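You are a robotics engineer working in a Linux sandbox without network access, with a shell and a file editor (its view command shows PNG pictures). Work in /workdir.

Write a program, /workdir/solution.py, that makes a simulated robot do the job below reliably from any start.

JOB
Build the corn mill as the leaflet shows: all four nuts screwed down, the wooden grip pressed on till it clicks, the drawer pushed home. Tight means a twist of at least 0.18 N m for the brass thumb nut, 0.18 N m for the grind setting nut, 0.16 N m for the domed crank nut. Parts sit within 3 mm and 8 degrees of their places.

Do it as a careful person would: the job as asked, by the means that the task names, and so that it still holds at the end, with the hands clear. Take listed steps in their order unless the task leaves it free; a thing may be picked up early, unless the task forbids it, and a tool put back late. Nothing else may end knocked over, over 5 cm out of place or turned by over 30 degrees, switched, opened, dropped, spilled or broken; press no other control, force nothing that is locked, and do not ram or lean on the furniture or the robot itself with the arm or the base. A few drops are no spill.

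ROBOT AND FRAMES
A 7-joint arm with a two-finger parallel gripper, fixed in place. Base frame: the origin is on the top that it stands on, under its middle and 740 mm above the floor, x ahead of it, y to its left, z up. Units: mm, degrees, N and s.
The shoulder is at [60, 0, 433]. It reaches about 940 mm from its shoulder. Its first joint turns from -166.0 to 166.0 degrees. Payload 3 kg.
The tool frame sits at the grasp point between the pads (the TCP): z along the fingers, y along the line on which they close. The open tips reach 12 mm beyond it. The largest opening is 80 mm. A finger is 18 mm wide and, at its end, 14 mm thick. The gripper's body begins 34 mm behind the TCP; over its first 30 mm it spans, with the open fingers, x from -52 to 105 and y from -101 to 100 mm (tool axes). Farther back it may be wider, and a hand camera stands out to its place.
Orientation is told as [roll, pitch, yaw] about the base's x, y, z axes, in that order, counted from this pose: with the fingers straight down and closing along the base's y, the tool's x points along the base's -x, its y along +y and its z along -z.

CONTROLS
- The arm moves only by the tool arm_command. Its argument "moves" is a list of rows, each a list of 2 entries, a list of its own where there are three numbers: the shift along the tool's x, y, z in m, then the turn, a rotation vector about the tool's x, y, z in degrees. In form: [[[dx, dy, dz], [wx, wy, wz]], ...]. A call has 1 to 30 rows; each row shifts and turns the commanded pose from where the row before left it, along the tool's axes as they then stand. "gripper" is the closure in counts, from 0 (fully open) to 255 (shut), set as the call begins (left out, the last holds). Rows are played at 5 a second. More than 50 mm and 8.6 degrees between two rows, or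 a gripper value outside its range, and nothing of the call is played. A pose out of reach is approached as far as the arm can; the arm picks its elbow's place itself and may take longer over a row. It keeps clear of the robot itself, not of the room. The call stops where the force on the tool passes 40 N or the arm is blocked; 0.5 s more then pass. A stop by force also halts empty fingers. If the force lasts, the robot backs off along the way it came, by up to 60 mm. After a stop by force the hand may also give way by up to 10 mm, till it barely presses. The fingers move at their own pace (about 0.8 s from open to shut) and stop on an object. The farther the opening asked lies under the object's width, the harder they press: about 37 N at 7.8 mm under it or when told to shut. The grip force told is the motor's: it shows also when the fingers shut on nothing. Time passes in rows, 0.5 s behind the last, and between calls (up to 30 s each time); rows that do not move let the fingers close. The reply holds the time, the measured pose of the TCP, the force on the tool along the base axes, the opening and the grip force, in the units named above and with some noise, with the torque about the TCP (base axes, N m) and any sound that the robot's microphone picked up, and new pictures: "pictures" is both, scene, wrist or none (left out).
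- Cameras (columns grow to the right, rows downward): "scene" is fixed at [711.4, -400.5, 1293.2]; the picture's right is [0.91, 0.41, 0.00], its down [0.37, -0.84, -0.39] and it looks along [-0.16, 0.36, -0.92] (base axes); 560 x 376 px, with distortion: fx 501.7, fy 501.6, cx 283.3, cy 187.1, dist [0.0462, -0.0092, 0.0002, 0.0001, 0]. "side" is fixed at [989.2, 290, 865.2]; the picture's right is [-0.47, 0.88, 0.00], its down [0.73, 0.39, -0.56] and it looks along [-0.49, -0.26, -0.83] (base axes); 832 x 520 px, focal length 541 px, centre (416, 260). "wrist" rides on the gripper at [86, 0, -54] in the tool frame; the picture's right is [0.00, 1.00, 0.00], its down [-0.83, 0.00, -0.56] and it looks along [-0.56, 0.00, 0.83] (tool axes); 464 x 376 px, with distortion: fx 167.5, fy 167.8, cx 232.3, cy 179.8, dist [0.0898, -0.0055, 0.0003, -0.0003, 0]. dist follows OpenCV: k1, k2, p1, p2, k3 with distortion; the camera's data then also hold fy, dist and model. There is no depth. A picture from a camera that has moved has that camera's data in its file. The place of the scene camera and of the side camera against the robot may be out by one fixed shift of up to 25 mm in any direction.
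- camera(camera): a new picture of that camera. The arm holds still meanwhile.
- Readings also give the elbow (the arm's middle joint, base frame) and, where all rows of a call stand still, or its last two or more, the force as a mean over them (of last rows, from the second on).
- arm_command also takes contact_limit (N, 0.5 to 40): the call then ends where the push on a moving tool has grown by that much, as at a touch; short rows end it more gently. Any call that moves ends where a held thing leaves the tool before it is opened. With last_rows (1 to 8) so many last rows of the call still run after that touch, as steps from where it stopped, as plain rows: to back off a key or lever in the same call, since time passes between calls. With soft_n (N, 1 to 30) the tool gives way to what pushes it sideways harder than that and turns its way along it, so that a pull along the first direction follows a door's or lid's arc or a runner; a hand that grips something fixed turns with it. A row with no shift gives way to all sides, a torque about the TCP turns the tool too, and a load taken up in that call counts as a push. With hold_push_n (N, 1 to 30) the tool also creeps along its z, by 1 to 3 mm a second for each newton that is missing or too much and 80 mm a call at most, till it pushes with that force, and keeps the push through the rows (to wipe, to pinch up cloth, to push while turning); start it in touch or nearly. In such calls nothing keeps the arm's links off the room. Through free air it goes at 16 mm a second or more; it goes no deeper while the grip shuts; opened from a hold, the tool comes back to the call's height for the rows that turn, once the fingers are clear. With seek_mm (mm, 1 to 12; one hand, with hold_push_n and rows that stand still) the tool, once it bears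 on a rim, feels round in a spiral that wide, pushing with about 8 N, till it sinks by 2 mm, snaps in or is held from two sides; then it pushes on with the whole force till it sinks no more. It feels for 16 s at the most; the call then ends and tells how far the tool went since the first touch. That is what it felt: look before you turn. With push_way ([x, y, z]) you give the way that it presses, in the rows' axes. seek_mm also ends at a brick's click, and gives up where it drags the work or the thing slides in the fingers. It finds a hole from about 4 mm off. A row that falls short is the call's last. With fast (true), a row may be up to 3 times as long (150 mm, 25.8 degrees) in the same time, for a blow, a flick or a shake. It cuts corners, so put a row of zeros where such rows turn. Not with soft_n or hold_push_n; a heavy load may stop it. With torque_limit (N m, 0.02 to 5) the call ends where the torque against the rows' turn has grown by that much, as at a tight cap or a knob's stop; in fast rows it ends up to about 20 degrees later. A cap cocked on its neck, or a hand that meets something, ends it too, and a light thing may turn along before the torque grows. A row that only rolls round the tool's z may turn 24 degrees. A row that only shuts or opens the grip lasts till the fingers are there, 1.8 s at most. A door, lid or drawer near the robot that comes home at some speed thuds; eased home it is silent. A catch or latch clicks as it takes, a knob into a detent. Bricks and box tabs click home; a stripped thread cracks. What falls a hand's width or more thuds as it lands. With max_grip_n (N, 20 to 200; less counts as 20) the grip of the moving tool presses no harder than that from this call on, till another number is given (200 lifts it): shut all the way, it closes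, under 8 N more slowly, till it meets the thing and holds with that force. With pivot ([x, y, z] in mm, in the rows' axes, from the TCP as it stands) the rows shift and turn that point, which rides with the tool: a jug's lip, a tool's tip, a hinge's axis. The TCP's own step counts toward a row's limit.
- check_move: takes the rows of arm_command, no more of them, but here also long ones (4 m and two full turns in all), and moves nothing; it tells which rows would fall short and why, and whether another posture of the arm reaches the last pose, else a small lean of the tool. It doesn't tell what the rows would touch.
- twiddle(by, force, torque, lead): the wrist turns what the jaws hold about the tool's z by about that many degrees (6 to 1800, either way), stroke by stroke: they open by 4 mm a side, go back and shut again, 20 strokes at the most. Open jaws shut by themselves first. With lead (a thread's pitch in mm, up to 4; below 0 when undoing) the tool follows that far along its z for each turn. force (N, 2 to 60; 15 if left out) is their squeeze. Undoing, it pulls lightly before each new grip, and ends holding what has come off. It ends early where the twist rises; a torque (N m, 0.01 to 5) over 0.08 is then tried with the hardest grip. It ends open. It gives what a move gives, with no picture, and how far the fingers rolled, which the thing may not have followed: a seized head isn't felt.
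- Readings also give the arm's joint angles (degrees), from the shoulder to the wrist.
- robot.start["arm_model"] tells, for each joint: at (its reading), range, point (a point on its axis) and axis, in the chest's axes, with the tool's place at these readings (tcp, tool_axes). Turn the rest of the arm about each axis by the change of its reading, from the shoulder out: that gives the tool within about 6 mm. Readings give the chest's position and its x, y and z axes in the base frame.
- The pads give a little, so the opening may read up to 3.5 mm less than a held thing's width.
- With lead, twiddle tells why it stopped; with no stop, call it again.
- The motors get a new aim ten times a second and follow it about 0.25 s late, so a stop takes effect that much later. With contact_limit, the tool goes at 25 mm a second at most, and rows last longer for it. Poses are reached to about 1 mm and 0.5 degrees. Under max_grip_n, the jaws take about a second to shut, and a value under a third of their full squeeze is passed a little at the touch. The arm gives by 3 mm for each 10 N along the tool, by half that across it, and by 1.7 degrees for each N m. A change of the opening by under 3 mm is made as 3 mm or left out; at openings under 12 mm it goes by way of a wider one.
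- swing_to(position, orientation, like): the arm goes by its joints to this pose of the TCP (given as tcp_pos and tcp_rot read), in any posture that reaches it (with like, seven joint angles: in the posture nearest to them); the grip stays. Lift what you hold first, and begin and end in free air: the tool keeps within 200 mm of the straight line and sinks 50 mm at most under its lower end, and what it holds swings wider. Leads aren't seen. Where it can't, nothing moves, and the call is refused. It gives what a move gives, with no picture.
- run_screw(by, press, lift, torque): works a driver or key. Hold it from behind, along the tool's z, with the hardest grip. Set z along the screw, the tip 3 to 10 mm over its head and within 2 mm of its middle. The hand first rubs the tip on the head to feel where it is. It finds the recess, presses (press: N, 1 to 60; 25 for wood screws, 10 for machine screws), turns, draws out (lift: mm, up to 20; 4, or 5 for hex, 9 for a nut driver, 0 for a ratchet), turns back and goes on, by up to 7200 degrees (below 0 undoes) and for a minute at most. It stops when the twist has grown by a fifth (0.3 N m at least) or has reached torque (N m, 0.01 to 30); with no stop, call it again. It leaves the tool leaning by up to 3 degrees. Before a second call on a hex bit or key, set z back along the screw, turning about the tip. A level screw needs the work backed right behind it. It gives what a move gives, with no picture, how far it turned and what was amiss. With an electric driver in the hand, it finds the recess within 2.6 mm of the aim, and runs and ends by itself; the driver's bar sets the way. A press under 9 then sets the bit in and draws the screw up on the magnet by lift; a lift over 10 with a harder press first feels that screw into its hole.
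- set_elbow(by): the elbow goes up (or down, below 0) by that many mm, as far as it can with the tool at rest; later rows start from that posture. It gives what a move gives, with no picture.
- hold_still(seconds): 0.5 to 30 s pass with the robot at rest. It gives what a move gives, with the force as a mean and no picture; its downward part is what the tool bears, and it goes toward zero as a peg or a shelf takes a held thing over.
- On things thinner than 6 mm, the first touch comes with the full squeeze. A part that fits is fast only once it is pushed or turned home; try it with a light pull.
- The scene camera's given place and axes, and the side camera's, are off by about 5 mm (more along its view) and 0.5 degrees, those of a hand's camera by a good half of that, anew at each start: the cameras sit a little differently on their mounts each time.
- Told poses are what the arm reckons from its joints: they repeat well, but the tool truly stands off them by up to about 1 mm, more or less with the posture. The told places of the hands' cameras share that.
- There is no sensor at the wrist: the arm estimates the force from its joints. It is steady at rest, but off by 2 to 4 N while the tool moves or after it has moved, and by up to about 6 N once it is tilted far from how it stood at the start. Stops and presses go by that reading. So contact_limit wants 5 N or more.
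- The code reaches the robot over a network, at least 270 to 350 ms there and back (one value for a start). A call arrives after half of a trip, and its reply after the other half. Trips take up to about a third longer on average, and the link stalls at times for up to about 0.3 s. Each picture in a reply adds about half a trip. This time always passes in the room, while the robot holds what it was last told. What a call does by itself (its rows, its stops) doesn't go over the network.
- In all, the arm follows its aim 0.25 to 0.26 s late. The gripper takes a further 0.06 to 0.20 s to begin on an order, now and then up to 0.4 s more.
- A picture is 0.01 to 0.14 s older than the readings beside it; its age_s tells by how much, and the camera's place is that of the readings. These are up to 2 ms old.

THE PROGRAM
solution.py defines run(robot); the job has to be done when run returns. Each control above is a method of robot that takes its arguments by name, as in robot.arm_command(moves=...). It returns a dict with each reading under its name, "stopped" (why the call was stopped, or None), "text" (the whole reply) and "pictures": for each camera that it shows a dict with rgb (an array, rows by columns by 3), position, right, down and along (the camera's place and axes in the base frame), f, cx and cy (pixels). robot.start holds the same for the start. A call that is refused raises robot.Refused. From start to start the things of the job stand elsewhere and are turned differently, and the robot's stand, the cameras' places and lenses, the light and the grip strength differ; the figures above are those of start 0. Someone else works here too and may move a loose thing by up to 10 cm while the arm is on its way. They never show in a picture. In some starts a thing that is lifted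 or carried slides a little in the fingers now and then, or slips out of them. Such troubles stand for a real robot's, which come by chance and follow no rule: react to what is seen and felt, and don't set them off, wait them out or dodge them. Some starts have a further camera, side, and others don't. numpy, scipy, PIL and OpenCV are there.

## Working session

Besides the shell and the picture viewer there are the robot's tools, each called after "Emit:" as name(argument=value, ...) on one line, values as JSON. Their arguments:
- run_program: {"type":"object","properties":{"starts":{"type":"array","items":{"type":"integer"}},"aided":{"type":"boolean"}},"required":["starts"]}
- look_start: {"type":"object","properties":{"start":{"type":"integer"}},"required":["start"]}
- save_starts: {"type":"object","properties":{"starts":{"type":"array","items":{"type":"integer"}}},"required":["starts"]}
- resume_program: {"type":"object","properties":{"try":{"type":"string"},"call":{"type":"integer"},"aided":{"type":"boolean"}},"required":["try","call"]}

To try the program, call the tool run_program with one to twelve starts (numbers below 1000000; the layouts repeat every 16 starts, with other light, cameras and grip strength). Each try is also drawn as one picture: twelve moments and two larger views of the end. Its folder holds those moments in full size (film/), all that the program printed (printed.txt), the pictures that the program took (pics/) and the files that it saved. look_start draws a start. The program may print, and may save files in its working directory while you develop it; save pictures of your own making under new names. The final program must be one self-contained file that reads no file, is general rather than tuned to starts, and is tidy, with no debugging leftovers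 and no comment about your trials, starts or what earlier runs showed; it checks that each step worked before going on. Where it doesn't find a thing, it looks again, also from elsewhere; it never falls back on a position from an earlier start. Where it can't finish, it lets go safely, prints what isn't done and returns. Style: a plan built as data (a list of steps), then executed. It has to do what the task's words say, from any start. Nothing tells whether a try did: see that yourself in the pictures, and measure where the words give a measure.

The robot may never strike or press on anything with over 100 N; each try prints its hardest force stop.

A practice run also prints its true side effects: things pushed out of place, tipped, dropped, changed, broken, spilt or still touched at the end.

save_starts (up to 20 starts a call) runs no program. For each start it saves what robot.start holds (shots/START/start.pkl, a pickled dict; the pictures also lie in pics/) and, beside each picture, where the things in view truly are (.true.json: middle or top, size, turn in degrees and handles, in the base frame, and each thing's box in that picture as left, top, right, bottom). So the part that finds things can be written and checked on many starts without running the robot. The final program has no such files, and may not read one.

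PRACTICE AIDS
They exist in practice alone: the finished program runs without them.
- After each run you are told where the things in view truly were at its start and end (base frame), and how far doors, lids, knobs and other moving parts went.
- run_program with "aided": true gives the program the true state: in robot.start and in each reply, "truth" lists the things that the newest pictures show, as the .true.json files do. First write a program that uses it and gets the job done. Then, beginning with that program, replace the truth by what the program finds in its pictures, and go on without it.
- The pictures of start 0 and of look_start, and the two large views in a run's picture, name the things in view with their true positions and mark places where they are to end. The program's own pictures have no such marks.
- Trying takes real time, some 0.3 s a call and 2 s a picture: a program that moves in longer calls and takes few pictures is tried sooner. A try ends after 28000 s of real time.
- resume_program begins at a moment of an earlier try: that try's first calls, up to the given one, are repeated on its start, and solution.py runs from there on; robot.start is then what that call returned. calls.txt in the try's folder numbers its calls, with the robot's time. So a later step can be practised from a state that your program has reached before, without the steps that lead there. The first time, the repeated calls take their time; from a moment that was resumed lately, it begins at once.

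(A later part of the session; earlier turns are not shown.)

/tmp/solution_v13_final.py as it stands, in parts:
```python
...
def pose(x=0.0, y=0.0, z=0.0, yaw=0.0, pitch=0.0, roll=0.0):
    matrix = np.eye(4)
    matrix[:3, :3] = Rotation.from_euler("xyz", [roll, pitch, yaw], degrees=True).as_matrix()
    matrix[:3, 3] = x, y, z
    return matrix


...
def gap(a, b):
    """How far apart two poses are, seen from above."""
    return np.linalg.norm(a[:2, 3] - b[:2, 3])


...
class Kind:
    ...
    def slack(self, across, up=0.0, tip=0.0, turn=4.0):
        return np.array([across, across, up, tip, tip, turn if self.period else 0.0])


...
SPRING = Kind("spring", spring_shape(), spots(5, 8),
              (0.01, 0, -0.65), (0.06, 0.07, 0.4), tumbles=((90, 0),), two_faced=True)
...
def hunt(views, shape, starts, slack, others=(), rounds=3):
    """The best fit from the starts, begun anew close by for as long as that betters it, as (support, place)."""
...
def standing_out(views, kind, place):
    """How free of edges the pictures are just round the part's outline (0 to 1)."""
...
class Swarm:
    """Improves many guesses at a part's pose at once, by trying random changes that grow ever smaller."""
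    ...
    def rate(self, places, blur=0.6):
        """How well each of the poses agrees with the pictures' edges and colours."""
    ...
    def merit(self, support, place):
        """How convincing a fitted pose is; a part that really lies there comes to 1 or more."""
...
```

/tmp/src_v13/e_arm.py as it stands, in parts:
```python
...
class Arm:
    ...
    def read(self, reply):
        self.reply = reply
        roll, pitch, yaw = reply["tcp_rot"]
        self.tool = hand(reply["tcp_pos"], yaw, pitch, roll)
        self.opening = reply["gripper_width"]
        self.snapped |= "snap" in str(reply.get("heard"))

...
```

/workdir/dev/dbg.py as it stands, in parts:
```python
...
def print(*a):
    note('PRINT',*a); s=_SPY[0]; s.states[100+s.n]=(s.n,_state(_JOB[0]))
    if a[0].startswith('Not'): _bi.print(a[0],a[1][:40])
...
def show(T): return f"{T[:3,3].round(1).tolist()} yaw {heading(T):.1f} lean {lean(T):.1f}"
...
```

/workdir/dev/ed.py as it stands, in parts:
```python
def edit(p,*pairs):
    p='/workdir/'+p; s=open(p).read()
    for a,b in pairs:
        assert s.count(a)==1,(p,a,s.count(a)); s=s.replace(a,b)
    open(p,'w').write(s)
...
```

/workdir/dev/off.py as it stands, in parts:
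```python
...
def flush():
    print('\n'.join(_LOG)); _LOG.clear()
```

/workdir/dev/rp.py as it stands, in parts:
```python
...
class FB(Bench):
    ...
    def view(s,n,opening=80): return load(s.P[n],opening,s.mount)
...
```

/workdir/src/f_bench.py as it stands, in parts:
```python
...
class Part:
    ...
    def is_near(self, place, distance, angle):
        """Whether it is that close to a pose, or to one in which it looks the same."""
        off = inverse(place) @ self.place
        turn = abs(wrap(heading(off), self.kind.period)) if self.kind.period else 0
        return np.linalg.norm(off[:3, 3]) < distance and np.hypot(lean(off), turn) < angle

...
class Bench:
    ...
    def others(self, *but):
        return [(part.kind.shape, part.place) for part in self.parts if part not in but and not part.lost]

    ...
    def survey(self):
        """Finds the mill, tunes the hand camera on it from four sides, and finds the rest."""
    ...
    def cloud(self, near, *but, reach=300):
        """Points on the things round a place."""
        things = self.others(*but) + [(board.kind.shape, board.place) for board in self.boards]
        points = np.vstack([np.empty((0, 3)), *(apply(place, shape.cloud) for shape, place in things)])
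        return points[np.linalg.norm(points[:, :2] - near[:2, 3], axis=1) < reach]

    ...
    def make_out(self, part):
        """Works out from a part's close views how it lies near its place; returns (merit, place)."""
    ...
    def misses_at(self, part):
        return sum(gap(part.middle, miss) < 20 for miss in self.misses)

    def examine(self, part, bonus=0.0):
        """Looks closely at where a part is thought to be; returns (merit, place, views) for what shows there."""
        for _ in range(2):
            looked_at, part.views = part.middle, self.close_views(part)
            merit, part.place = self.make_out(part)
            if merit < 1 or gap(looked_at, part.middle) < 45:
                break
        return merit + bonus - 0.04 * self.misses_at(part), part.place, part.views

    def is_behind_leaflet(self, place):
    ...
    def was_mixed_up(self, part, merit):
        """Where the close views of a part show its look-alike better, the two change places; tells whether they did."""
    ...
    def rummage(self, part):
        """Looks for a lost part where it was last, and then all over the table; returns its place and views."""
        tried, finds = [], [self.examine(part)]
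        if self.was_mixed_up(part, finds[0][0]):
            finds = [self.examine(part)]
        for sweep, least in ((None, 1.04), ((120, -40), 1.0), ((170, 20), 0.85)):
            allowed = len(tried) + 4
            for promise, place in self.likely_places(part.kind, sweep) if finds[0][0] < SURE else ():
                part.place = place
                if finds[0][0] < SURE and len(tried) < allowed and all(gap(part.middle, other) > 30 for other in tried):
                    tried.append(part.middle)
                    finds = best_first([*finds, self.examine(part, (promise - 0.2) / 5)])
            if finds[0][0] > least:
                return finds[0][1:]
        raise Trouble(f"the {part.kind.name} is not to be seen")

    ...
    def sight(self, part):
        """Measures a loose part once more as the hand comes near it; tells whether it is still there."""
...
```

```bash
cd /workdir && python3 - <<'E'
import cv2,numpy as np,glob
fs=[f'runs/036_start611/pics/{n:03d}_wrist.png' for n in (73,75,89,91,93,131,163,279,270)]
ims=[cv2.imread(f) for f in fs]
cv2.imwrite('/tmp/m611.png',np.vstack([np.hstack(ims[i:i+3]) for i in (0,3,6)]))
E
cat src/d_hswarm.py; sed -n '/^== 3/,/^== 4/p' runs/037_start611/log.txt | grep -v "^landed\|camera\|^#" | cut -c1-170
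```

```text
class Swarm:
    """Improves many guesses at a part's pose at once, by trying random changes that grow ever smaller."""

    def __init__(self, views, kind, others, ground):
        self.views, self.kind, self.others, self.ground = views, kind, others, ground
        self.chance = np.random.default_rng(0)
        self.colours = [cv2.GaussianBlur(likeness(kind, view.tint), (0, 0), 2) for view in views]
        self.edges = {blur: [edge_field(view.logs, 0.06 / blur, blur) for view in views] for blur in (3, 1.4, 0.6)}

    def rate(self, places, blur=0.6):
        """How well each of the poses agrees with the pictures' edges and colours."""
        directions, points, tangents, _ = self.kind.shape.aspects
        total = 0.0
        for view, edges, colours in zip(self.views, self.edges[blur], self.colours):
            seen = np.float32(inverse(view.camera) @ places)
            turns, shifts = seen[:, :3, :3].transpose(0, 2, 1), seen[:, None, :3, 3]
            aspect = ((-(turns * shifts).sum(axis=2) - self.kind.middle) @ directions.T).argmax(axis=1)
            local, along = points[aspect] @ turns + shifts, tangents[aspect] @ turns
            ways = (along[..., :2] * local[..., 2:] - local[..., :2] * along[..., 2:]) @ np.complex64([1j, 1])
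            rows, columns, shown = view.cells(local)
            total += ((edges[rows, columns] * ways ** 2).real / (np.abs(ways) ** 2 + 1) * shown).mean(axis=1)
            rows, columns, shown = view.cells(np.float32(self.kind.probes) @ turns + shifts)
            total += 0.2 * ((colours[rows, columns] - 0.2) * shown).mean(axis=1)
        return total / len(self.views)

    def vary(self, places, count, step, freedom):
        """Each pose followed by others that are shifted, and turned about its middle, by about that many mm."""
        extent, middle = np.ptp(self.kind.shape.corners, axis=0), self.kind.middle
        places = np.repeat(places @ pose(*middle), count, axis=0)
        steps = step * self.chance.normal(size=(len(places), 2, 3)) * self.chance.random((len(places), 2, 3))
        steps[::count] = 0
        steps[:, 1] *= 3 / np.sqrt(extent @ extent - extent ** 2)
        steps = steps @ places[:, :3, :3].transpose(0, 2, 1) * freedom
        places[:, :3, 3] += steps[:, 0]
        places[:, :3, :3] = Rotation.from_rotvec(steps[:, 1]).as_matrix() @ places[:, :3, :3]
        return places @ pose(*-middle)

    def settle(self, places, freedom=1):
        """The best poses that the guesses lead to."""
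        places, stride = np.array(places), 10 + self.kind.size / 6
        for kept, blur, steps in ((300, 3, (stride, stride, 9)), (100, 3, (stride, stride / 2, 7, 5)),
                                    (40, 1.4, (stride / 2, 7, 4, 3, 2)), (10, 0.6, (2, 1, 0.6))):
            places, count = places[np.resize(np.argsort(-self.rate(places, blur)), kept)], 3600 // kept
            for step in steps:
                trials = self.vary(places, count, step, freedom)
                best = self.rate(trials, blur).reshape(-1, count).argmax(axis=1)
                places = trials[best + count * np.arange(kept)]
        return places[np.argsort(-self.rate(places))]

    def lying_anyhow(self, guesses):
        """The best poses that the guesses lead to when each is taken in all its quarter turns."""
        middle, turns = self.kind.middle, Rotation.create_group("O").as_rotvec(degrees=True)
        places = [place @ twist(np.r_[middle, turn]) @ pose(*-middle) for place in guesses for turn in turns]
        return self.settle([place for place in places if lean(place) < self.kind.steepest + 15])

    def lying_flat(self, guesses, angles):
        """The best pose near the guesses in which the part lies on a level floor at that pitch and roll."""
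        middles = [apply(place, self.kind.middle) for place in guesses]
        starts = product(middles, range(0, 360, 20), [self.kind.rest(floor, *angles) for floor in self.kind.floors])
        return self.settle([pose(x, y, 0, yaw) @ rest for (x, y, _), yaw, rest in starts], [(1, 1, 0), (0, 0, 1)])[0]

    def cannot_lie(self, place):
        """Whether the part would hang in the air there, or lie in the table or in something low on it."""
        shape, foot = self.kind.shape, self.kind.foot(place)
        if foot > self.kind.laid_out + 7:
            return shape.way_out(place, self.ground, UP, 9) == 0
        return foot < -4 or (lean(place) > 10 and shape.encloses(place, self.ground, 3.5))

    def merit(self, support, place):
        """How convincing a fitted pose is; a part that really lies there comes to 1 or more."""
        shown = np.mean([len(view.outline(self.kind.shape, place, self.others)[0]) for view in self.views])
        shown /= self.kind.shape.aspects[-1].mean()
        unlikely = (lean(place) > self.kind.steepest or self.cannot_lie(place)
                    or colour_match(self.views, self.kind, place) < 0.1)
        is_twin = any(shape is self.kind.shape and np.linalg.norm((other - place)[:3, 3]) < 10
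                      for shape, other in self.others)
        return (support * shown ** 0.25 + 0.5 * self.rate(place[None])[0] + 0.1 * min(shown, 1) - 0.2 * unlikely
                + 0.3 * standing_out(self.views, self.kind, place) - 0.5 * is_twin)

    def best_fit(self, guesses):
        """The likeliest pose near the guesses, as (merit, place); those that lie flat are preferred."""
        kind, fits = self.kind, []
        loose = [*self.lying_anyhow(guesses)[:3], *guesses[:3]]
        flat = [self.lying_flat(loose + guesses[3:6], angles) for angles in ((0, 0), *kind.tumbles)]
        upright = [kind.upright(loose[0], floor) for floor in kind.floors if abs(floor - kind.foot(loose[0])) < 12]
        for starts, slack, rounds, bonus in ((loose + flat, kind.slack(3, 3, 8), 0, 0.0),
                                             (flat[1:], kind.slack(1, 1, 2), 1, 0.07),
                                             (flat[:1] + upright, kind.slack(2, 0.3), 2, 0.06)):
            for start in starts:
                support, place = hunt(self.views, kind.shape, [kind.face_up(start)], slack, self.others, rounds)
                fits.append((self.merit(support, place) + bonus, place))
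        note("E", [(round(100 * merit), round(lean(place))) for merit, place in best_first(fits)[:6]])
        return best_first(fits)[0]
== 3 put the spring on the spindle cpu26
     > every row is in reach
     > every row is in reach
hold 78 0 37 [300.0,-63.0,22.0,33.0,0.0,0.0] 0.0 to [502.0,-73.0,161.0,55.0,0.0,0.0] [0.0,0.0,147.0] yaw -120.0 lean 0.0
sight spring 0.61 [-0.0,0.2,0.0,0.0,0.0,0.0] TRUE[0.6,0.6,0.0] 0.59
sight spring 0.47 [-0.3,0.2,0.0,0.0,0.0,0.0] TRUE[0.9,0.4,0.0] 0.42
held 16.0 [0.1,-0.0,-0.3,-0.1,0.4,-0.0]
in hand 0.53 [0.1,0.4,-1.1,-0.0,-0.0,0.0] TRUE[1.7,-0.2,-0.4] tilt1 TRUE[1.6,-0.6,0.7] tilt1
sight mill 0.54 0.6 [0.2,-0.8,0.0,0.0,0.0,-0.0] TRUE[0.3,1.1,0.0] y-0
aside -0.24
     > stopped in row 18: the force on the tool changed by as much as was asked; the commanded pose now lies on the row's line,as far along as the tool got
lower [0.5,0.4,173.8] yaw -119.9 lean 0.1 TRUE[1.9,-0.4,1.2]
     > the tool went since the first touch: [-0.5,1.7,-23.5]
     > stopped in row 3: the force on the tool passed its limit at 43 N (the readings are from after the stop); the commanded pose is now the measured one
lower [1.8,-0.9,142.9] yaw -119.9 lean 0.1 TRUE[0.8,-0.2,1.1]
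sight mill 0.56 0.61 [0.2,-0.7,0.0,0.0,0.0,0.0] TRUE[0.2,0.8,0.0] y-0
aside -0.19
seat spring 0.39 [0.3,0.7,1.6,-0.1,0.1,-0.0] TRUE[0.0,1.4,0.0] 0.31
seat spring 0.36 [0.2,-0.0,3.5,0.2,0.2,0.0] TRUE[0.0,1.4,0.0] 0.28
seat spring 0.54 [0.5,0.9,-1.7,-1.0,0.2,-0.0] TRUE[0.0,1.4,0.0] 0.4
== 4 put the ring burr in its socket cpu30
```

View /tmp/m611.png

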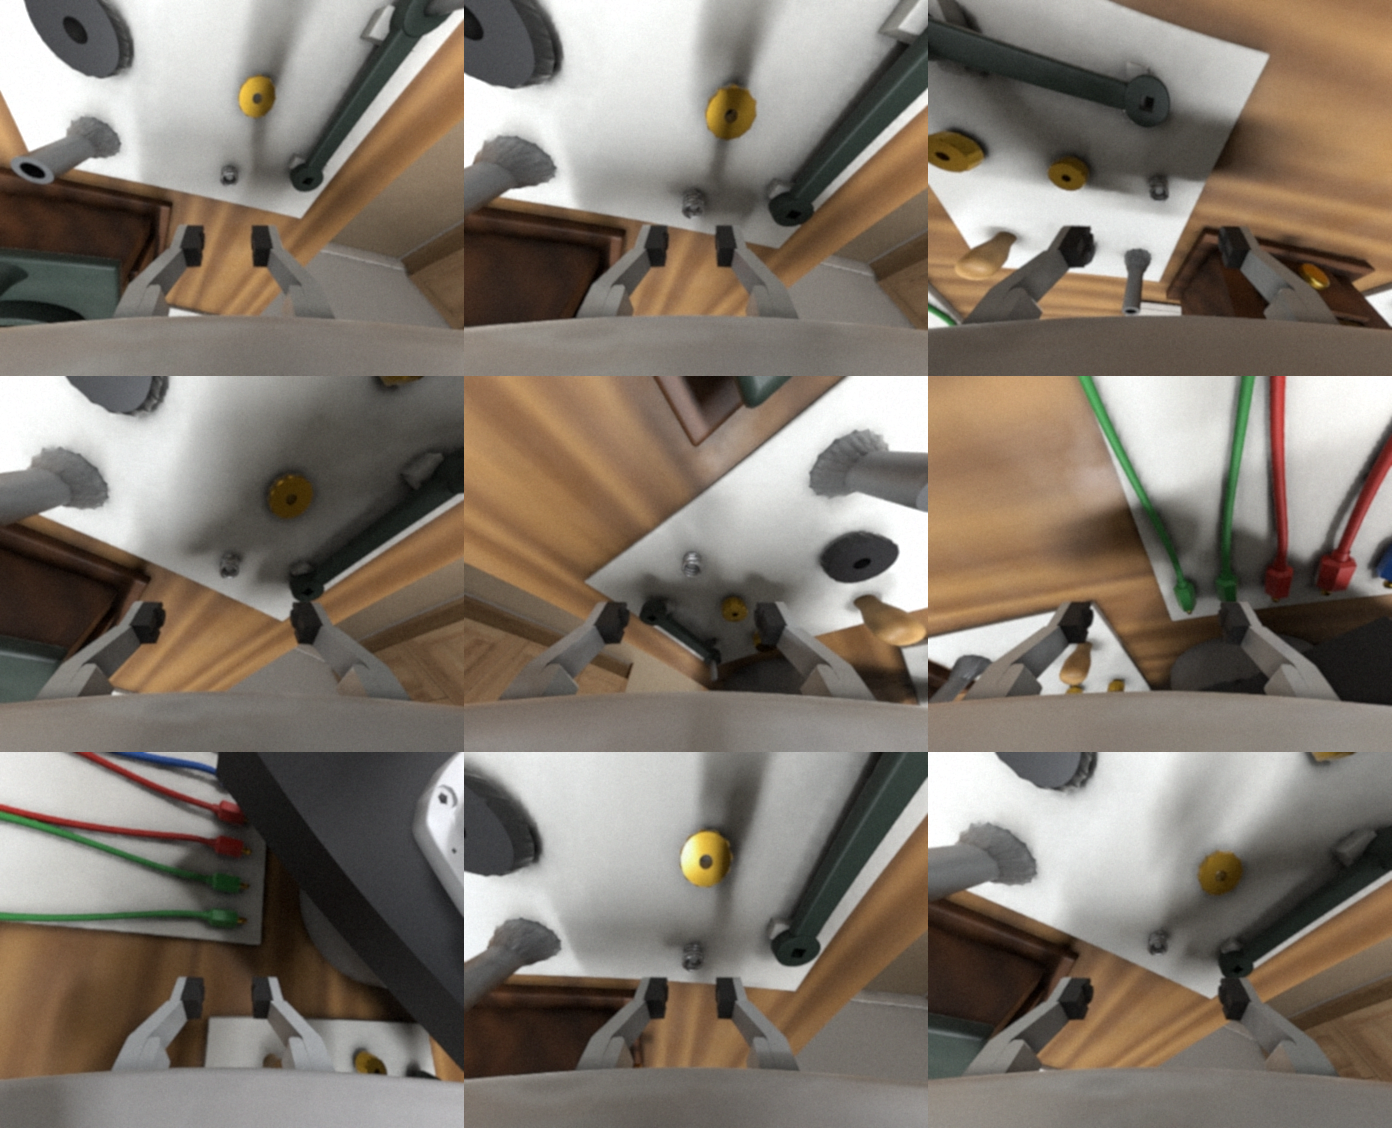

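```bash
cd /workdir && cat > dev/t61.py <<'E'
exec(open('/workdir/dev/rp.py').read())
run='036_start611'
b=FB(run,8); b.survey(); flush()
sp=[p for p in b.parts if p.kind is SPRING][0]; P0=sp.place.copy(); print(show(P0))
for n in (55,57):
    b.look=lambda: b.view(n,30); b.sight(sp)
flush()
for ns in ((68,70,72),(96,98,100),(163,165,167),(227,229,231)):
    sp.views=[b.view(n) for n in ns]; sp.place=P0; sp.lost=True
    m,pl=b.make_out(sp); flush()
    sw=Swarm(sp.views,SPRING,b.others(sp),b.cloud(sp.place,sp))
    s,pl=hunt(sp.views,SPRING.shape,[P0],SPRING.slack(2,.3),b.others(sp),2)
    print('   true: support',round(s,2),'rate',sw.rate(pl[None]).round(2),'stand',round(standing_out(sp.views,SPRING,pl),2),'merit',round(sw.merit(s,pl),2),show(pl))
for ns in ((103,105,107),(109,111,113),(140,142,144)):
    sp.views=[b.view(n) for n in ns]; sp.place=pose(-90,-200,8); sp.lost=True
    m,pl=b.make_out(sp); flush()
E
python3 dev/t61.py | cut -c1-200; cat src/e_arm.py | sed -n 60,212p
```

```text
calibration [207.0,-479.3,0.0] yaw 132.4 lean 0.0 0.55 [2.91,0.61,-5.57,-0.67,-0.14,-0.16]
each [0.6,0.6,0.65,0.63]
leaflet 0.41 [-61.7,103.4,0.0] yaw 2.6 lean 0.0
found hopper 0.42 at [405.9,-674.6,14.0] yaw 119.5 lean 0.0
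found drawer 0.46 at [586.8,-637.1,8.0] yaw 119.3 lean 0.0
found cone burr 0.58 at [112.0,-347.2,8.0] yaw 0.0 lean 0.0
found ring burr 0.37 at [506.9,-537.5,8.0] yaw 59.1 lean 0.0
found grind nut 0.56 at [71.4,-289.9,8.0] yaw 0.0 lean 0.0
found wooden grip 0.54 at [22.0,-237.6,8.0] yaw 0.0 lean 0.0
found thumb nut 0.56 at [147.5,-217.3,8.0] yaw 0.0 lean 0.0
found spring 0.49 at [195.9,-268.4,8.0] yaw 0.0 lean 0.0
found domed nut 0.37 at [443.7,-571.1,8.0] yaw 0.0 lean 0.0
found crank 0.26 at [227.0,-207.9,18.0] yaw 132.8 lean 0.0
found thumb nut 0.22 at [98.8,-164.9,8.0] yaw 0.0 lean 0.0
board 0.95 [122.0,-241.2,0.0] yaw 133.5 lean 0.0
board 0.94 [466.1,-639.7,0.0] yaw 119.3 lean 0.0
[195.9, -268.4, 8.0] yaw 0.0 lean 0.0
sight spring 0.63 [-0.8,1.3,0.0,0.0,0.0,0.0] at [195.0,-267.1,8.0] yaw 0.0 lean 0.0 0.64
sight spring 0.45 [0.1,0.1,0.0,0.0,0.0,0.0] at [195.1,-267.0,8.0] yaw 0.0 lean 0.0 0.3
E [(107,0),(105,0),(101,2),(100,3),(94,0),(79,27)]
make out spring 1.07 col 0.58 [195.7,-268.0,6.7] yaw -110.6 lean 0.0 at [195.7,-268.0,6.7] yaw -110.6 lean 0.0
   true: support 0.45 rate [0.44] stand 0.69 merit 0.97 [195.8, -268.0, 7.2] yaw 0.0 lean 0.0
E [(100,0),(94,3),(92,3),(80,10),(71,90),(66,87)]
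make out spring 1.0 col 0.6 [196.1,-268.0,6.8] yaw 72.4 lean 0.0 at [196.1,-268.0,6.8] yaw 72.4 lean 0.0
   true: support 0.4 rate [0.39] stand 0.69 merit 0.9 [195.1, -267.9, 8.0] yaw 0.0 lean 0.0
E [(98,0),(96,0),(96,3),(92,0),(91,7),(83,32)]
make out spring 0.98 col 0.64 [195.2,-267.8,7.4] yaw 87.5 lean 0.0 at [195.2,-267.8,7.4] yaw 87.5 lean 0.0
   true: support 0.4 rate [0.29] stand 0.65 merit 0.84 [196.5, -265.6, 7.9] yaw 0.0 lean 0.0
E [(105,0),(100,1),(100,0),(99,1),(96,0),(78,90)]
make out spring 1.05 col 0.67 [195.9,-268.0,6.7] yaw -40.0 lean 0.0 at [195.9,-268.0,6.7] yaw -40.0 lean 0.0
   true: support 0.41 rate [0.45] stand 0.69 merit 0.94 [196.0, -268.1, 7.9] yaw 0.0 lean 0.0
E [(118,74),(117,75),(109,93),(108,97),(103,75),(101,11)]
make out spring 1.18 col 0.9 [-104.1,-177.9,9.7] yaw 135.9 lean 74.3 at [-104.1,-177.9,9.7] yaw 135.9 lean 74.3
E [(114,75),(113,75),(108,93),(104,97),(100,12),(99,12)]
make out spring 1.14 col 0.89 [-104.6,-178.3,9.5] yaw 29.5 lean 74.7 at [-104.6,-178.3,9.5] yaw 29.5 lean 74.7
E [(84,63),(80,62),(80,76),(80,63),(72,0),(71,85)]
make out spring 0.84 col 0.89 [-136.7,-208.1,6.9] yaw 81.7 lean 63.1 at [-136.7,-208.1,6.9] yaw 81.7 lean 63.1
    rotation = untwist(inverse(start) @ end)[3:]
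    shift = end[:3, 3] - start[:3, 3]
    count = int(np.ceil(max(np.linalg.norm(shift) / step, np.linalg.norm(rotation) / turn, 1e-6)))
    return [pose(*shift * share) @ start @ twist(np.r_[0, 0, 0, rotation * share])
            for share in np.arange(1, count + 1) / count]


def arc_path(start, end, step=42.0, turn=7.5):
    """Poses on a way round the robot's foot, with the wrist turning the way that its joint allows."""
    a, b = to_polar(start), to_polar(end)
    change = b - a
    length = np.linalg.norm([change[0], np.radians(change[1]) * max(a[0], b[0]), change[2]])
    angle = np.linalg.norm([change[1] + change[3], *change[4:]]) + 0.3 * abs(change[1])
    count = int(np.ceil(max(length / step, angle / turn, 1e-6)))
    return [from_polar(a + change * share) for share in np.arange(1, count + 1) / count]


def above(tool):
    """The pose over the given one from which the hand can cross the table."""
    polar = to_polar(tool)
    polar[0], polar[2] = np.clip(polar[0], 330, 700), max(polar[2], CROSSING_HEIGHT)
    return from_polar(polar)


def route(start, end):
    return line_path(start, above(start)) + arc_path(above(start), above(end)) + line_path(above(end), end)


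def rows_of(start, path):
    """The rows for a path, and the pose that they end at. The robot takes shifts in whole tenths of a mm."""
    rows = []
    for end in path:
        step = untwist(inverse(start) @ end)
        shift, turn = step[:3].round(1), step[3:].round(2)
        rows.append([(shift / 1000).tolist(), turn.tolist()])
        start = start @ twist(np.r_[shift, turn])
    return rows, start


def nearest_on(path, tool):
    fine = [between for a, b in zip(path, path[1:]) for between in line_path(a, b, 0.1)]
    return min(fine, key=lambda between: np.linalg.norm(between[:3, 3] - tool[:3, 3]))


def closure(opening):
    return int(round(255 * (1 - opening / 80)))


class Arm:
    """Keeps track of the commanded pose (aim) and the measured one (tool)."""

    def __init__(self, robot):
        self.robot, self.snapped = robot, False
        self.read(robot.start)
        self.aim = self.tool

    def read(self, reply):
        self.reply = reply
        roll, pitch, yaw = reply["tcp_rot"]
        self.tool = hand(reply["tcp_pos"], yaw, pitch, roll)
        self.opening = reply["gripper_width"]
        self.snapped |= "snap" in str(reply.get("heard"))

    def call(self, control, **arguments):
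        """Runs a control that moves the arm in its own way."""
        self.read(getattr(self.robot, control)(**arguments))
        self.aim = self.tool
        return self.reply

    def follow(self, path, **options):
        """Plays the poses as rows; tells whether the arm got through them."""
        for first in range(0, len(path), 30):
            piece = path[first:first + 30]
            start, (rows, self.aim) = self.aim, rows_of(self.aim, piece)
            self.read(self.robot.arm_command(moves=rows, **options))
            if self.reply["stopped"] or "out of reach" in self.reply["text"]:
                on_line = "on the row's line" in self.reply["text"]
                self.aim = nearest_on([start, *piece], self.tool) if on_line else self.tool
                return False
        if "hold_push_n" in options or "soft_n" in options:
            self.aim = self.tool
        return True

    def line(self, end, step=30.0, turn=7.0, rest=0, **options):
        return self.follow(line_path(self.aim, end, step, turn) + [end] * rest, **options)

    def move(self, path, tolerance=10.0, **options):
        """Follows a path through free air and comes to rest at its end."""
        if not self.follow(path + path[-1:], **options):
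            if self.reply["stopped"] or np.linalg.norm(untwist(inverse(self.tool) @ path[-1])) > tolerance:
                raise Trouble(f"the arm did not get there ({self.reply['stopped'] or 'out of reach'})")
        note("landed", (self.tool[:3, 3] - path[-1][:3, 3]).round(1), change(path[-1], self.tool)[3:])
        self.aim = self.tool

    def go(self, end, **options):
        self.move(line_path(self.aim, end), **options)

    def travel(self, end, **options):
        self.move(route(self.aim, end), **options)

    def come_down(self, end, **options):
        """Crosses to over a pose, and goes down to it slowly enough to stop at a touch."""
        self.travel(above(end), **options)
        self.move(line_path(self.aim, end, 6), contact_limit=15)

    def reaches(self, *paths):
        """Whether the arm could follow the paths, one after the other."""
        share = 30 // len(paths)
        rows, _ = rows_of(self.aim, [tool for path in paths for tool in path[::-len(path) // share][::-1]])
        try:
            return "every row is in reach" in self.robot.check_move(moves=rows)["text"]
        except self.robot.Refused:
            return False

    def come_up(self):
        """Brings the hand up clear of the work; with a joint at its end, the arm gets there bit by bit."""
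        for _ in range(8):
            self.go(above(self.aim), tolerance=FAR)
            if self.tool[2, 3] > CLEAR_HEIGHT:
                break

    def unwind(self, anyway=False):
        """Gives the arm a plain posture again where its upper arm or its forearm has come to be twisted."""
        if anyway or (np.abs(self.reply["joint angles"])[[2, 4]] > (60, 90)).any():
            azimuth = bearing(self.aim[:3, 3])
            plain = from_polar([540, azimuth, 380, 45, 0, 0])
            self.come_up()
            self.move(arc_path(self.aim, plain), tolerance=FAR)
            if self.tool[2, 3] < 170:
                raise Trouble("the arm cannot come up")
            self.call("set_elbow", by=120)
            self.call("swing_to", position=plain[:3, 3].tolist(), orientation=[0, 0, azimuth + 45],
                      like=[azimuth, 0, 0, 125, 0, 35, -45])

    def go_round_to(self, end, points):
        """Brings the empty hand over the points to a pose, or as near to it as the arm gets."""
        is_there = np.linalg.norm(self.aim[:3, 3] - end[:3, 3]) < 5
        if not is_there:
            if self.tool[2, 3] < CLEAR_HEIGHT:
                self.come_up()
            self.unwind(anyway=self.tool[2, 3] < CLEAR_HEIGHT)
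        path = arc_path(self.aim, end)
        is_open = (end[2, 3] > CLEAR_HEIGHT and tilt(self.aim) < 5
                   and not any(rise_over(hand_bodies(tool, 80), points) for tool in path))
        self.move(path if is_there or is_open else route(self.aim, end), tolerance=FAR, gripper=0)

    def jaws(self, opening):
        self.follow([self.aim], gripper=closure(opening))

    def rolling(self, angle, lead):
        """A path that waits for the jaws, then rolls about the tool's axis as a screw of that lead does."""
        shares = np.linspace(0, 1, int(np.ceil(abs(angle) / 23.5)) + 1)
        return [self.aim @ pose(z=lead * angle * share / 360, yaw=angle * share) for share in shares]
```

```bash
cd /workdir && python3 - <<'E'
import sys; sys.path.insert(0,'dev')
from ed import edit
edit('src/f_bench.py',
('''        return merit + bonus - 0.04 * self.misses_at(part), part.place, part.views
''','''        is_one_sided = gap(part.views[0].camera, part.views[-1].camera) < 60
        return merit + bonus - 0.04 * self.misses_at(part) - 0.3 * is_one_sided, part.place, part.views
'''),
('''        tried, finds = [], [self.examine(part)]
        if self.was_mixed_up(part, finds[0][0]):
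            finds = [self.examine(part)]
''','''        was, (merit, place, views) = part.place, self.examine(part)
        if self.was_mixed_up(part, merit):
            merit, place, views = self.examine(part)
        is_where_it_was_left = part.stray and part.is_near(was, 2.5, 5) and not self.misses_at(part)
        tried, finds = [], [(merit + 0.1 * is_where_it_was_left, place, views)]
'''))
E
ls runs | cut -c1-3 | sort | uniq -c | tr '\n' ' '; echo; grep -H -B3 "passed its limit" runs/*/log.txt | grep "^runs.*#\|passed" | sed 's/runs.//;s/.log.txt//' | cut -c1-170; echo; grep -H -A2 "seek_mm" runs/*/log.txt | sed 's/runs.//;s/.log.txt//' | cut -c1-150 | head -60
```

```text
      1 002       1 003       1 004       1 005       1 006       1 007       1 008       1 009      12 010       3 011       6 012       4 013       2 014       1 015       5 016      12 017      12 018       6 019      12 020       1 021      12 022      12 023      12 024       1 025       1 026      12 027      12 028      12 029      12 030      12 031       8 032      12 033       1 034       1 035      12 036       2 037 
011_start8-#11 arm2  t26 p[578.2,-66.3,163.9] r[-0.1,0.1,-89.0] F[-0.8,0.8,-0.5] M[-0.4,-0.12,0.06] w30.4 g0.1 j7 91
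011_start8-#12 arm24 {'contact_limit': 5} t29 p[578.5,-66.0,147.5] r[-0.1,0.0,-89.0] F[0.1,1.8,0.0] M[-0.2,-0.09,0.15] w30.4 g0.1 j7 92
011_start8:     > stopped in row 9: the force on the tool passed its limit at 40 N (the readings are from after the stop); the commanded pose is now the measured one
012_start2-#36 arm3  t83 p[244.1,-401.9,101.3] r[0.0,0.1,48.2] F[-0.5,0.2,0.1] M-0.08 w16.7 g0.0 j7 -71 ez657
012_start2-#37 arm27 gripper=128 t85 p[244.0,-402.3,103.8] r[0.7,0.5,71.8] F[-0.6,-0.3,-0.4] M0.0 w39.8 g0.0 j7 -92 ez654
012_start2:     > stopped in row 6: the force on the tool passed its limit at 40 N (the readings are from after the stop); the commanded pose is now the measured one
012_start2:<run_path>.Trouble: the arm did not get there (stopped in row 6: the force on the tool passed its limit at 40 N (the readings are from after the stop); the com
012_start5-#36 arm3  t83 p[530.6,-49.7,103.3] r[0.1,1.0,92.9] F[-3.3,-0.1,-1.8] M0.05 w16.8 g0.0 j7 -70 ez662
012_start5-#37 arm27 gripper=128 t85 p[529.8,-48.3,104.3] r[0.4,1.5,112.1] F[-1.9,-0.1,-2.4] M0.19 w39.7 g0.1 j7 -85 ez661
012_start5:     > stopped in row 5: the force on the tool passed its limit at 40 N (the readings are from after the stop); the commanded pose is now the measured one
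012_start5:<run_path>.Trouble: the arm did not get there (stopped in row 5: the force on the tool passed its limit at 40 N (the readings are from after the stop); the com
019_start9-#50 arm17  t122 p[771.6,-140.8,121.2] r[-0.6,-0.1,-71.6] F[4.0,-1.2,22.4] M-0.06 w79.3 g0.1 j7 63 ez540
019_start9-#51 arm2 gripper=0 t123 p[771.6,-140.8,121.4] r[-0.7,0.0,-71.1] F[1.3,1.8,4.4] M-0.06 w79.9 g0.1 j7 62 ez540
019_start9:     > stopped in row 2: the force on the tool passed its limit at 44 N (the readings are from after the stop); the commanded pose is now the measured one
019_start9:PRINT put the hopper on its studs: the arm did not get there (stopped in row 2: the force on the tool passed its limit at 44 N (the readings are from after the
019_start9-#71 camera camera=wrist
019_start9-#72 arm17  t174 p[770.6,-143.6,121.5] r[-0.2,0.1,-71.2] F[-0.2,-1.7,0.0] M0.22 w79.9 g0.0 j7 64 ez541
019_start9:     > stopped in row 17: the force on the tool passed its limit at 40 N (the readings are from after the stop); the commanded pose is now the measured one
019_start9:PRINT put the hopper on its studs: the arm did not get there (stopped in row 17: the force on the tool passed its limit at 40 N (the readings are from after th
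019_start9-#92 camera camera=wrist
019_start9-#93 arm18  t226 p[777.4,-144.5,112.4] r[-1.4,-0.1,-71.8] F[1.7,0.9,2.3] M0.14 w79.9 g0.0 j7 34 ez446
019_start9:     > stopped in row 18: the force on the tool passed its limit at 54 N (the readings are from after the stop); the commanded pose is now the measured one
019_start9:PRINT put the hopper on its studs: the arm did not get there (stopped in row 18: the force on the tool passed its limit at 54 N (the readings are from after th
020_start106-#138 arm18  t326 p[260.8,-455.1,174.9] r[-0.1,-0.4,-126.1] F[-1.1,0.4,-0.3] M0.17 w79.9 g0.0 j7 28 ez675
020_start106:     > stopped in row 18: the force on the tool passed its limit at 40 N (the readings are from after the stop); the commanded pose is now the measured one
020_start106:PRINT put the hopper on its studs: the arm did not get there (stopped in row 18: the force on the tool passed its limit at 40 N (the readings are from after 
020_start99-#152 arm6 gripper=255 torque_limit=0.25 max_grip_n=200.0 t341 p[151.9,-415.3,123.8] r[0.1,0.0,-103.0] F[3.0,3.6,0.2] M0.05 w25.9 g43.2 j7 0 ez691 N z114 y173
020_start99-#153 arm7 gripper=147 max_grip_n=200 t344 p[151.4,-415.9,123.9] r[0.1,0.3,7.7] F[0.2,-0.3,0.5] M0.06 w33.8 g0.0 j7 -84 ez696 N z114 y173
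020_start99-#154 arm6 gripper=255 torque_limit=0.25 max_grip_n=200.0 t345 p[151.5,-416.3,124.1] r[0.1,0.3,7.6] F[-0.1,-0.9,0.5] M0.05 w25.2 g42.9 j7 -84 ez696 N z114 y173
020_start99:     > stopped in row 1: the force on the tool passed its limit at 40 N (the readings are from after the stop); the commanded pose is now the measured one
023_start304-#370 camera camera=wrist
023_start304-#371 arm3 gripper=175 t884 p[732.0,26.5,44.6] r[-0.9,-2.4,121.7] F[0.4,1.5,1.5] M-0.09 w25.0 g0.1 j7 -115 ez530
023_start304:     > stopped in row 3: the force on the tool passed its limit at 40 N (the readings are from after the stop); the commanded pose is now the measured one
023_start304:PRINT put the spring on the spindle: the arm did not get there (stopped in row 3: the force on the tool passed its limit at 40 N (the readings are from after
023_start304-#950 arm4 gripper=255 torque_limit=0.25 max_grip_n=30.0 t2375 p[608.3,-68.3,124.3] r[0.1,0.1,142.8] F[4.4,-2.5,0.3] M0.03 w25.7 g27.0 j7 -155 ez653 N z115 y-
023_start304-#951 arm5 gripper=147 max_grip_n=200 t2378 p[607.5,-66.8,124.4] r[-0.1,0.2,-167.2] F[1.7,0.1,1.0] M0.04 w33.9 g0.0 j7 -196 ez654 N z115 y-13
023_start304-#952 arm4 gripper=255 torque_limit=0.25 max_grip_n=30.0 t2379 p[607.8,-68.8,124.3] r[-0.1,0.3,-167.4] F[1.4,0.7,0.7] M0.03 w25.7 g27.4 j7 -196 ez654 N z115 y
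023_start304:     > stopped in row 1: the force on the tool passed its limit at 40 N (the readings are from after the stop); the commanded pose is now the measured one
027_start421-#727 arm3  t1816 p[578.7,-232.0,238.8] r[-0.4,15.2,32.5] F[-1.6,0.6,1.1] M-0.33 w27.4 g41.2 j7 -45 ez691
027_start421-#728 arm12  t1818 p[513.0,-212.8,146.4] r[-0.6,15.0,25.7] F[1.2,-0.8,1.4] M-0.28 w27.4 g41.4 j7 -37 ez678
027_start421:     > stopped in row 6: the force on the tool passed its limit at 81 N (the readings are from after the stop); the commanded pose is now the measured one
027_start421-#729 arm3  t1820 p[513.3,-212.8,146.3] r[-0.6,15.1,25.7] F[-2.0,1.0,6.5] M-0.17 w27.4 g41.6 j7 -37 ez678
027_start421-#730 arm9  t1821 p[511.8,-209.9,141.9] r[-2.1,11.7,22.9] F[-1.3,0.9,3.2] M-0.26 w27.4 g41.4 j7 -35 ez680
027_start421:     > stopped in row 4: the force on the tool passed its limit at 46 N (the readings are from after the stop); the commanded pose is now the measured one
027_start423-#383 arm4  t893 p[274.8,-20.6,41.1] r[-0.1,15.2,0.7] F[2.2,2.6,-2.2] M0.14 w24.7 g35.3 j7 -64 ez643
027_start423-#384 arm5  t895 p[293.3,-19.8,90.8] r[-0.1,15.2,0.8] F[1.4,1.6,-2.1] M-0.08 w24.7 g34.6 j7 -42 ez695
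027_start423-#385 arm14  t898 p[588.4,-123.1,202.6] r[0.1,15.2,26.4] F[3.5,2.4,-0.5] M0.1 w24.7 g34.9 j7 -49 ez663
027_start423:     > stopped in row 12: the force on the tool passed its limit at 181 N (the readings are from after the stop); the commanded pose is now the measured one
027_start423-#445 arm4  t1063 p[275.1,-17.4,41.4] r[0.2,14.7,-0.8] F[2.4,1.7,-1.0] M0.09 w24.7 g34.4 j7 -65 ez644
027_start423-#446 arm5  t1064 p[293.3,-18.1,90.9] r[0.3,14.7,-0.8] F[2.0,2.6,-2.7] M0.18 w24.7 g35.3 j7 -42 ez696
027_start423-#447 arm14  t1068 p[588.4,-120.9,202.8] r[0.4,14.5,26.4] F[1.3,3.1,0.5] M0.15 w24.7 g34.9 j7 -48 ez666
027_start423:     > stopped in row 12: the force on the tool passed its limit at 132 N (the readings are from after the stop); the commanded pose is now the measured one
030_start1-#58 arm3 hold_push_n=7 seek_mm=3 push_way=[-0.0,-0.0,1.0] t145 p[604.0,-93.4,158.5] r[0.0,0.2,41.4] F[-0.8,1.9,-2.0] M0.02 w17.1 g31.2 j7 -52 ez674
030_start1:     > stopped in row 3: the force on the tool passed its limit at 40 N (the readings are from after the stop); the commanded pose is now the measured one
037_start611-#65 arm3 hold_push_n=7 seek_mm=3 push_way=[0.01,-0.0,1.0] t172 p[206.1,-478.2,158.3] r[0.1,-0.5,-17.6] F[0.5,0.2,-0.6] M0.05 w16.0 g29.0 j7 -81 ez682
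037_start611:     > stopped in row 3: the force on the tool passed its limit at 43 N (the readings are from after the stop); the commanded pose is now the measured one

013_start15:#73 arm3 hold_push_n=7 seek_mm=3 push_way=[-0.68,0.0,0.74] t175 p[574.2,-213.6,107.0] r[0.0,42.0,94.1] F[1.1,-0.3,-0.9] M0.06 w52.0 g41.8 
013_start15-     > the tool went since the first touch: [0.1,2.7,-8.3]
013_start15-     > stopped in row 3: it sank and bears again,or is held from two sides; the commanded pose is now the measured one
--
013_start15:#92 arm3 hold_push_n=7 seek_mm=3 push_way=[0.0,0.0,1.0] t221 p[573.5,-213.8,158.4] r[-0.2,-0.4,35.1] F[-1.2,-1.3,-0.5] M0.02 w16.8 g42.0 j
013_start15-     > the tool went since the first touch: [-0.6,-1.3,0.0]
013_start15-     > stopped in row 3: it sank and bears again,or is held from two sides; the commanded pose is now the measured one
--
013_start2:#55 arm3 hold_push_n=7 seek_mm=3 push_way=[-0.0,0.01,1.0] t132 p[218.5,-492.7,157.3] r[-0.7,0.1,-41.3] F[-0.4,1.4,1.2] M-0.04 w15.8 g36.1 j
013_start2-     > the tool went since the first touch: [0.3,-1.9,0.0]
013_start2-     > stopped in row 3: it sank and bears again,or is held from two sides; the commanded pose is now the measured one
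--
016_start15:#32 arm3 hold_push_n=5 seek_mm=3 push_way=[-0.0,0.0,1.0] t88 p[576.5,-238.4,180.6] r[0.1,-0.3,96.0] F[5.9,-1.0,-4.7] M-0.2 w13.6 g42.0 j7 
016_start15-     > the tool went since the first touch: [-0.1,-0.8,-1.6]
016_start15-seek [1.5,-0.7,-1.5,-0.3,0.4,1.2]
--
016_start15:#34 arm3 hold_push_n=5 seek_mm=3 push_way=[0.01,-0.0,1.0] t107 p[577.2,-238.1,179.9] r[0.0,-0.8,97.1] F[2.9,-0.3,3.2] M-0.18 w13.6 g42.1 j
016_start15-     > the tool went since the first touch: [0.6,0.0,-0.7]
016_start15-seek [1.1,-0.4,-2.0,-0.2,0.9,2.3]
--
016_start4:#67 arm3 hold_push_n=5 seek_mm=3 push_way=[-0.0,-0.0,1.0] t150 p[575.0,-127.7,172.5] r[0.0,-0.1,35.9] F[-0.6,-0.8,1.6] M0.05 w41.1 g30.6 j7
016_start4-     > the tool went since the first touch: [0.0,0.0,0.0]
016_start4-     > stopped in row 3: it sank and bears again,or is held from two sides; the commanded pose is now the measured one
--
016_start4:#69 arm3 hold_push_n=5 seek_mm=3 push_way=[0.0,-0.0,1.0] t155 p[575.0,-127.7,172.5] r[-0.1,-0.3,35.4] F[0.3,-0.7,0.9] M0.0 w41.1 g30.7 j7 -
016_start4-     > the tool went since the first touch: [0.0,0.0,0.0]
016_start4-     > stopped in row 3: it sank and bears again,or is held from two sides; the commanded pose is now the measured one
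--
016_start5:#50 arm3 hold_push_n=7 seek_mm=3 push_way=[-0.67,0.01,0.74] t121 p[573.6,-127.7,105.9] r[-0.1,42.0,92.1] F[-5.1,-2.0,0.2] M0.53 w51.9 g22.8
016_start5-     > the tool went since the first touch: [-0.6,0.3,-9.5]
016_start5-     > stopped in row 3: it sank and bears again,or is held from two sides; the commanded pose is now the measured one
--
016_start5:#86 arm3 hold_push_n=5 seek_mm=3 push_way=[-0.0,-0.0,1.0] t201 p[573.4,-130.6,172.1] r[0.3,-0.3,33.5] F[-2.4,1.4,-0.3] M-0.06 w41.5 g23.2 j
016_start5-     > the tool went since the first touch: [-0.1,-0.4,-0.1]
016_start5-     > stopped in row 3: it sank and bears again,or is held from two sides; the commanded pose is now the measured one
--
016_start5:#88 arm3 hold_push_n=5 seek_mm=3 push_way=[0.01,-0.01,1.0] t208 p[573.2,-130.4,172.1] r[0.2,-0.5,33.7] F[-3.2,0.2,-0.2] M0.2 w41.5 g22.7 j7
016_start5-     > the tool went since the first touch: [-0.6,0.2,0.0]
016_start5-     > stopped in row 3: it sank and bears again,or is held from two sides; the commanded pose is now the measured one
--
016_start5:#140 arm3 hold_push_n=5 seek_mm=3 push_way=[-0.0,0.01,1.0] t542 p[574.3,-154.5,178.9] r[0.0,-1.2,90.8] F[-2.1,0.4,-0.5] M0.25 w13.6 g22.9 j
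016_start5-     > the tool went since the first touch: [-1.0,-0.7,-2.0]
016_start5-     > stopped in row 3: it sank and bears again,or is held from two sides; the commanded pose is now the measured one
--
016_start5:#142 arm3 hold_push_n=5 seek_mm=3 push_way=[0.02,-0.0,1.0] t549 p[574.8,-154.5,178.6] r[-0.3,-1.5,92.8] F[-0.7,0.5,-2.4] M0.04 w13.6 g22.7 
016_start5-     > the tool went since the first touch: [0.1,0.0,-0.2]
016_start5-     > stopped in row 3: it sank and bears again,or is held from two sides; the commanded pose is now the measured one
--
016_start7:#32 arm3 hold_push_n=5 seek_mm=3 push_way=[-0.01,-0.0,1.0] t91 p[587.8,-175.8,180.2] r[0.0,0.1,88.6] F[2.2,1.9,1.9] M0.06 w13.7 g26.3 j7 -9
016_start7-     > the tool went since the first touch: [-2.1,-0.7,-1.5]
016_start7-seek [1.4,-0.7,-1.9,0.2,0.3,-3.5]
--
016_start7:#34 arm3 hold_push_n=5 seek_mm=3 push_way=[-0.0,0.0,1.0] t110 p[589.2,-176.3,178.7] r[0.5,-0.4,91.1] F[-4.2,2.5,6.7] M0.36 w13.7 g25.5 j7 -
016_start7-     > the tool went since the first touch: [1.2,-0.3,-1.7]
016_start7-seek [1.8,-0.4,-3.2,-0.3,0.8,-1.0]
--
016_start7:#52 arm3 hold_push_n=5 seek_mm=3 push_way=[-0.0,-0.0,1.0] t145 p[588.1,-151.1,195.5] r[0.0,0.0,30.8] F[-0.8,-0.1,0.9] M0.12 w23.4 g26.3 j7 
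016_start7-     > the tool went since the first touch: [1.2,2.3,-8.4]
016_start7-     > stopped in row 3: it sank and bears again,or is held from two sides; the commanded pose is now the measured one
--
```

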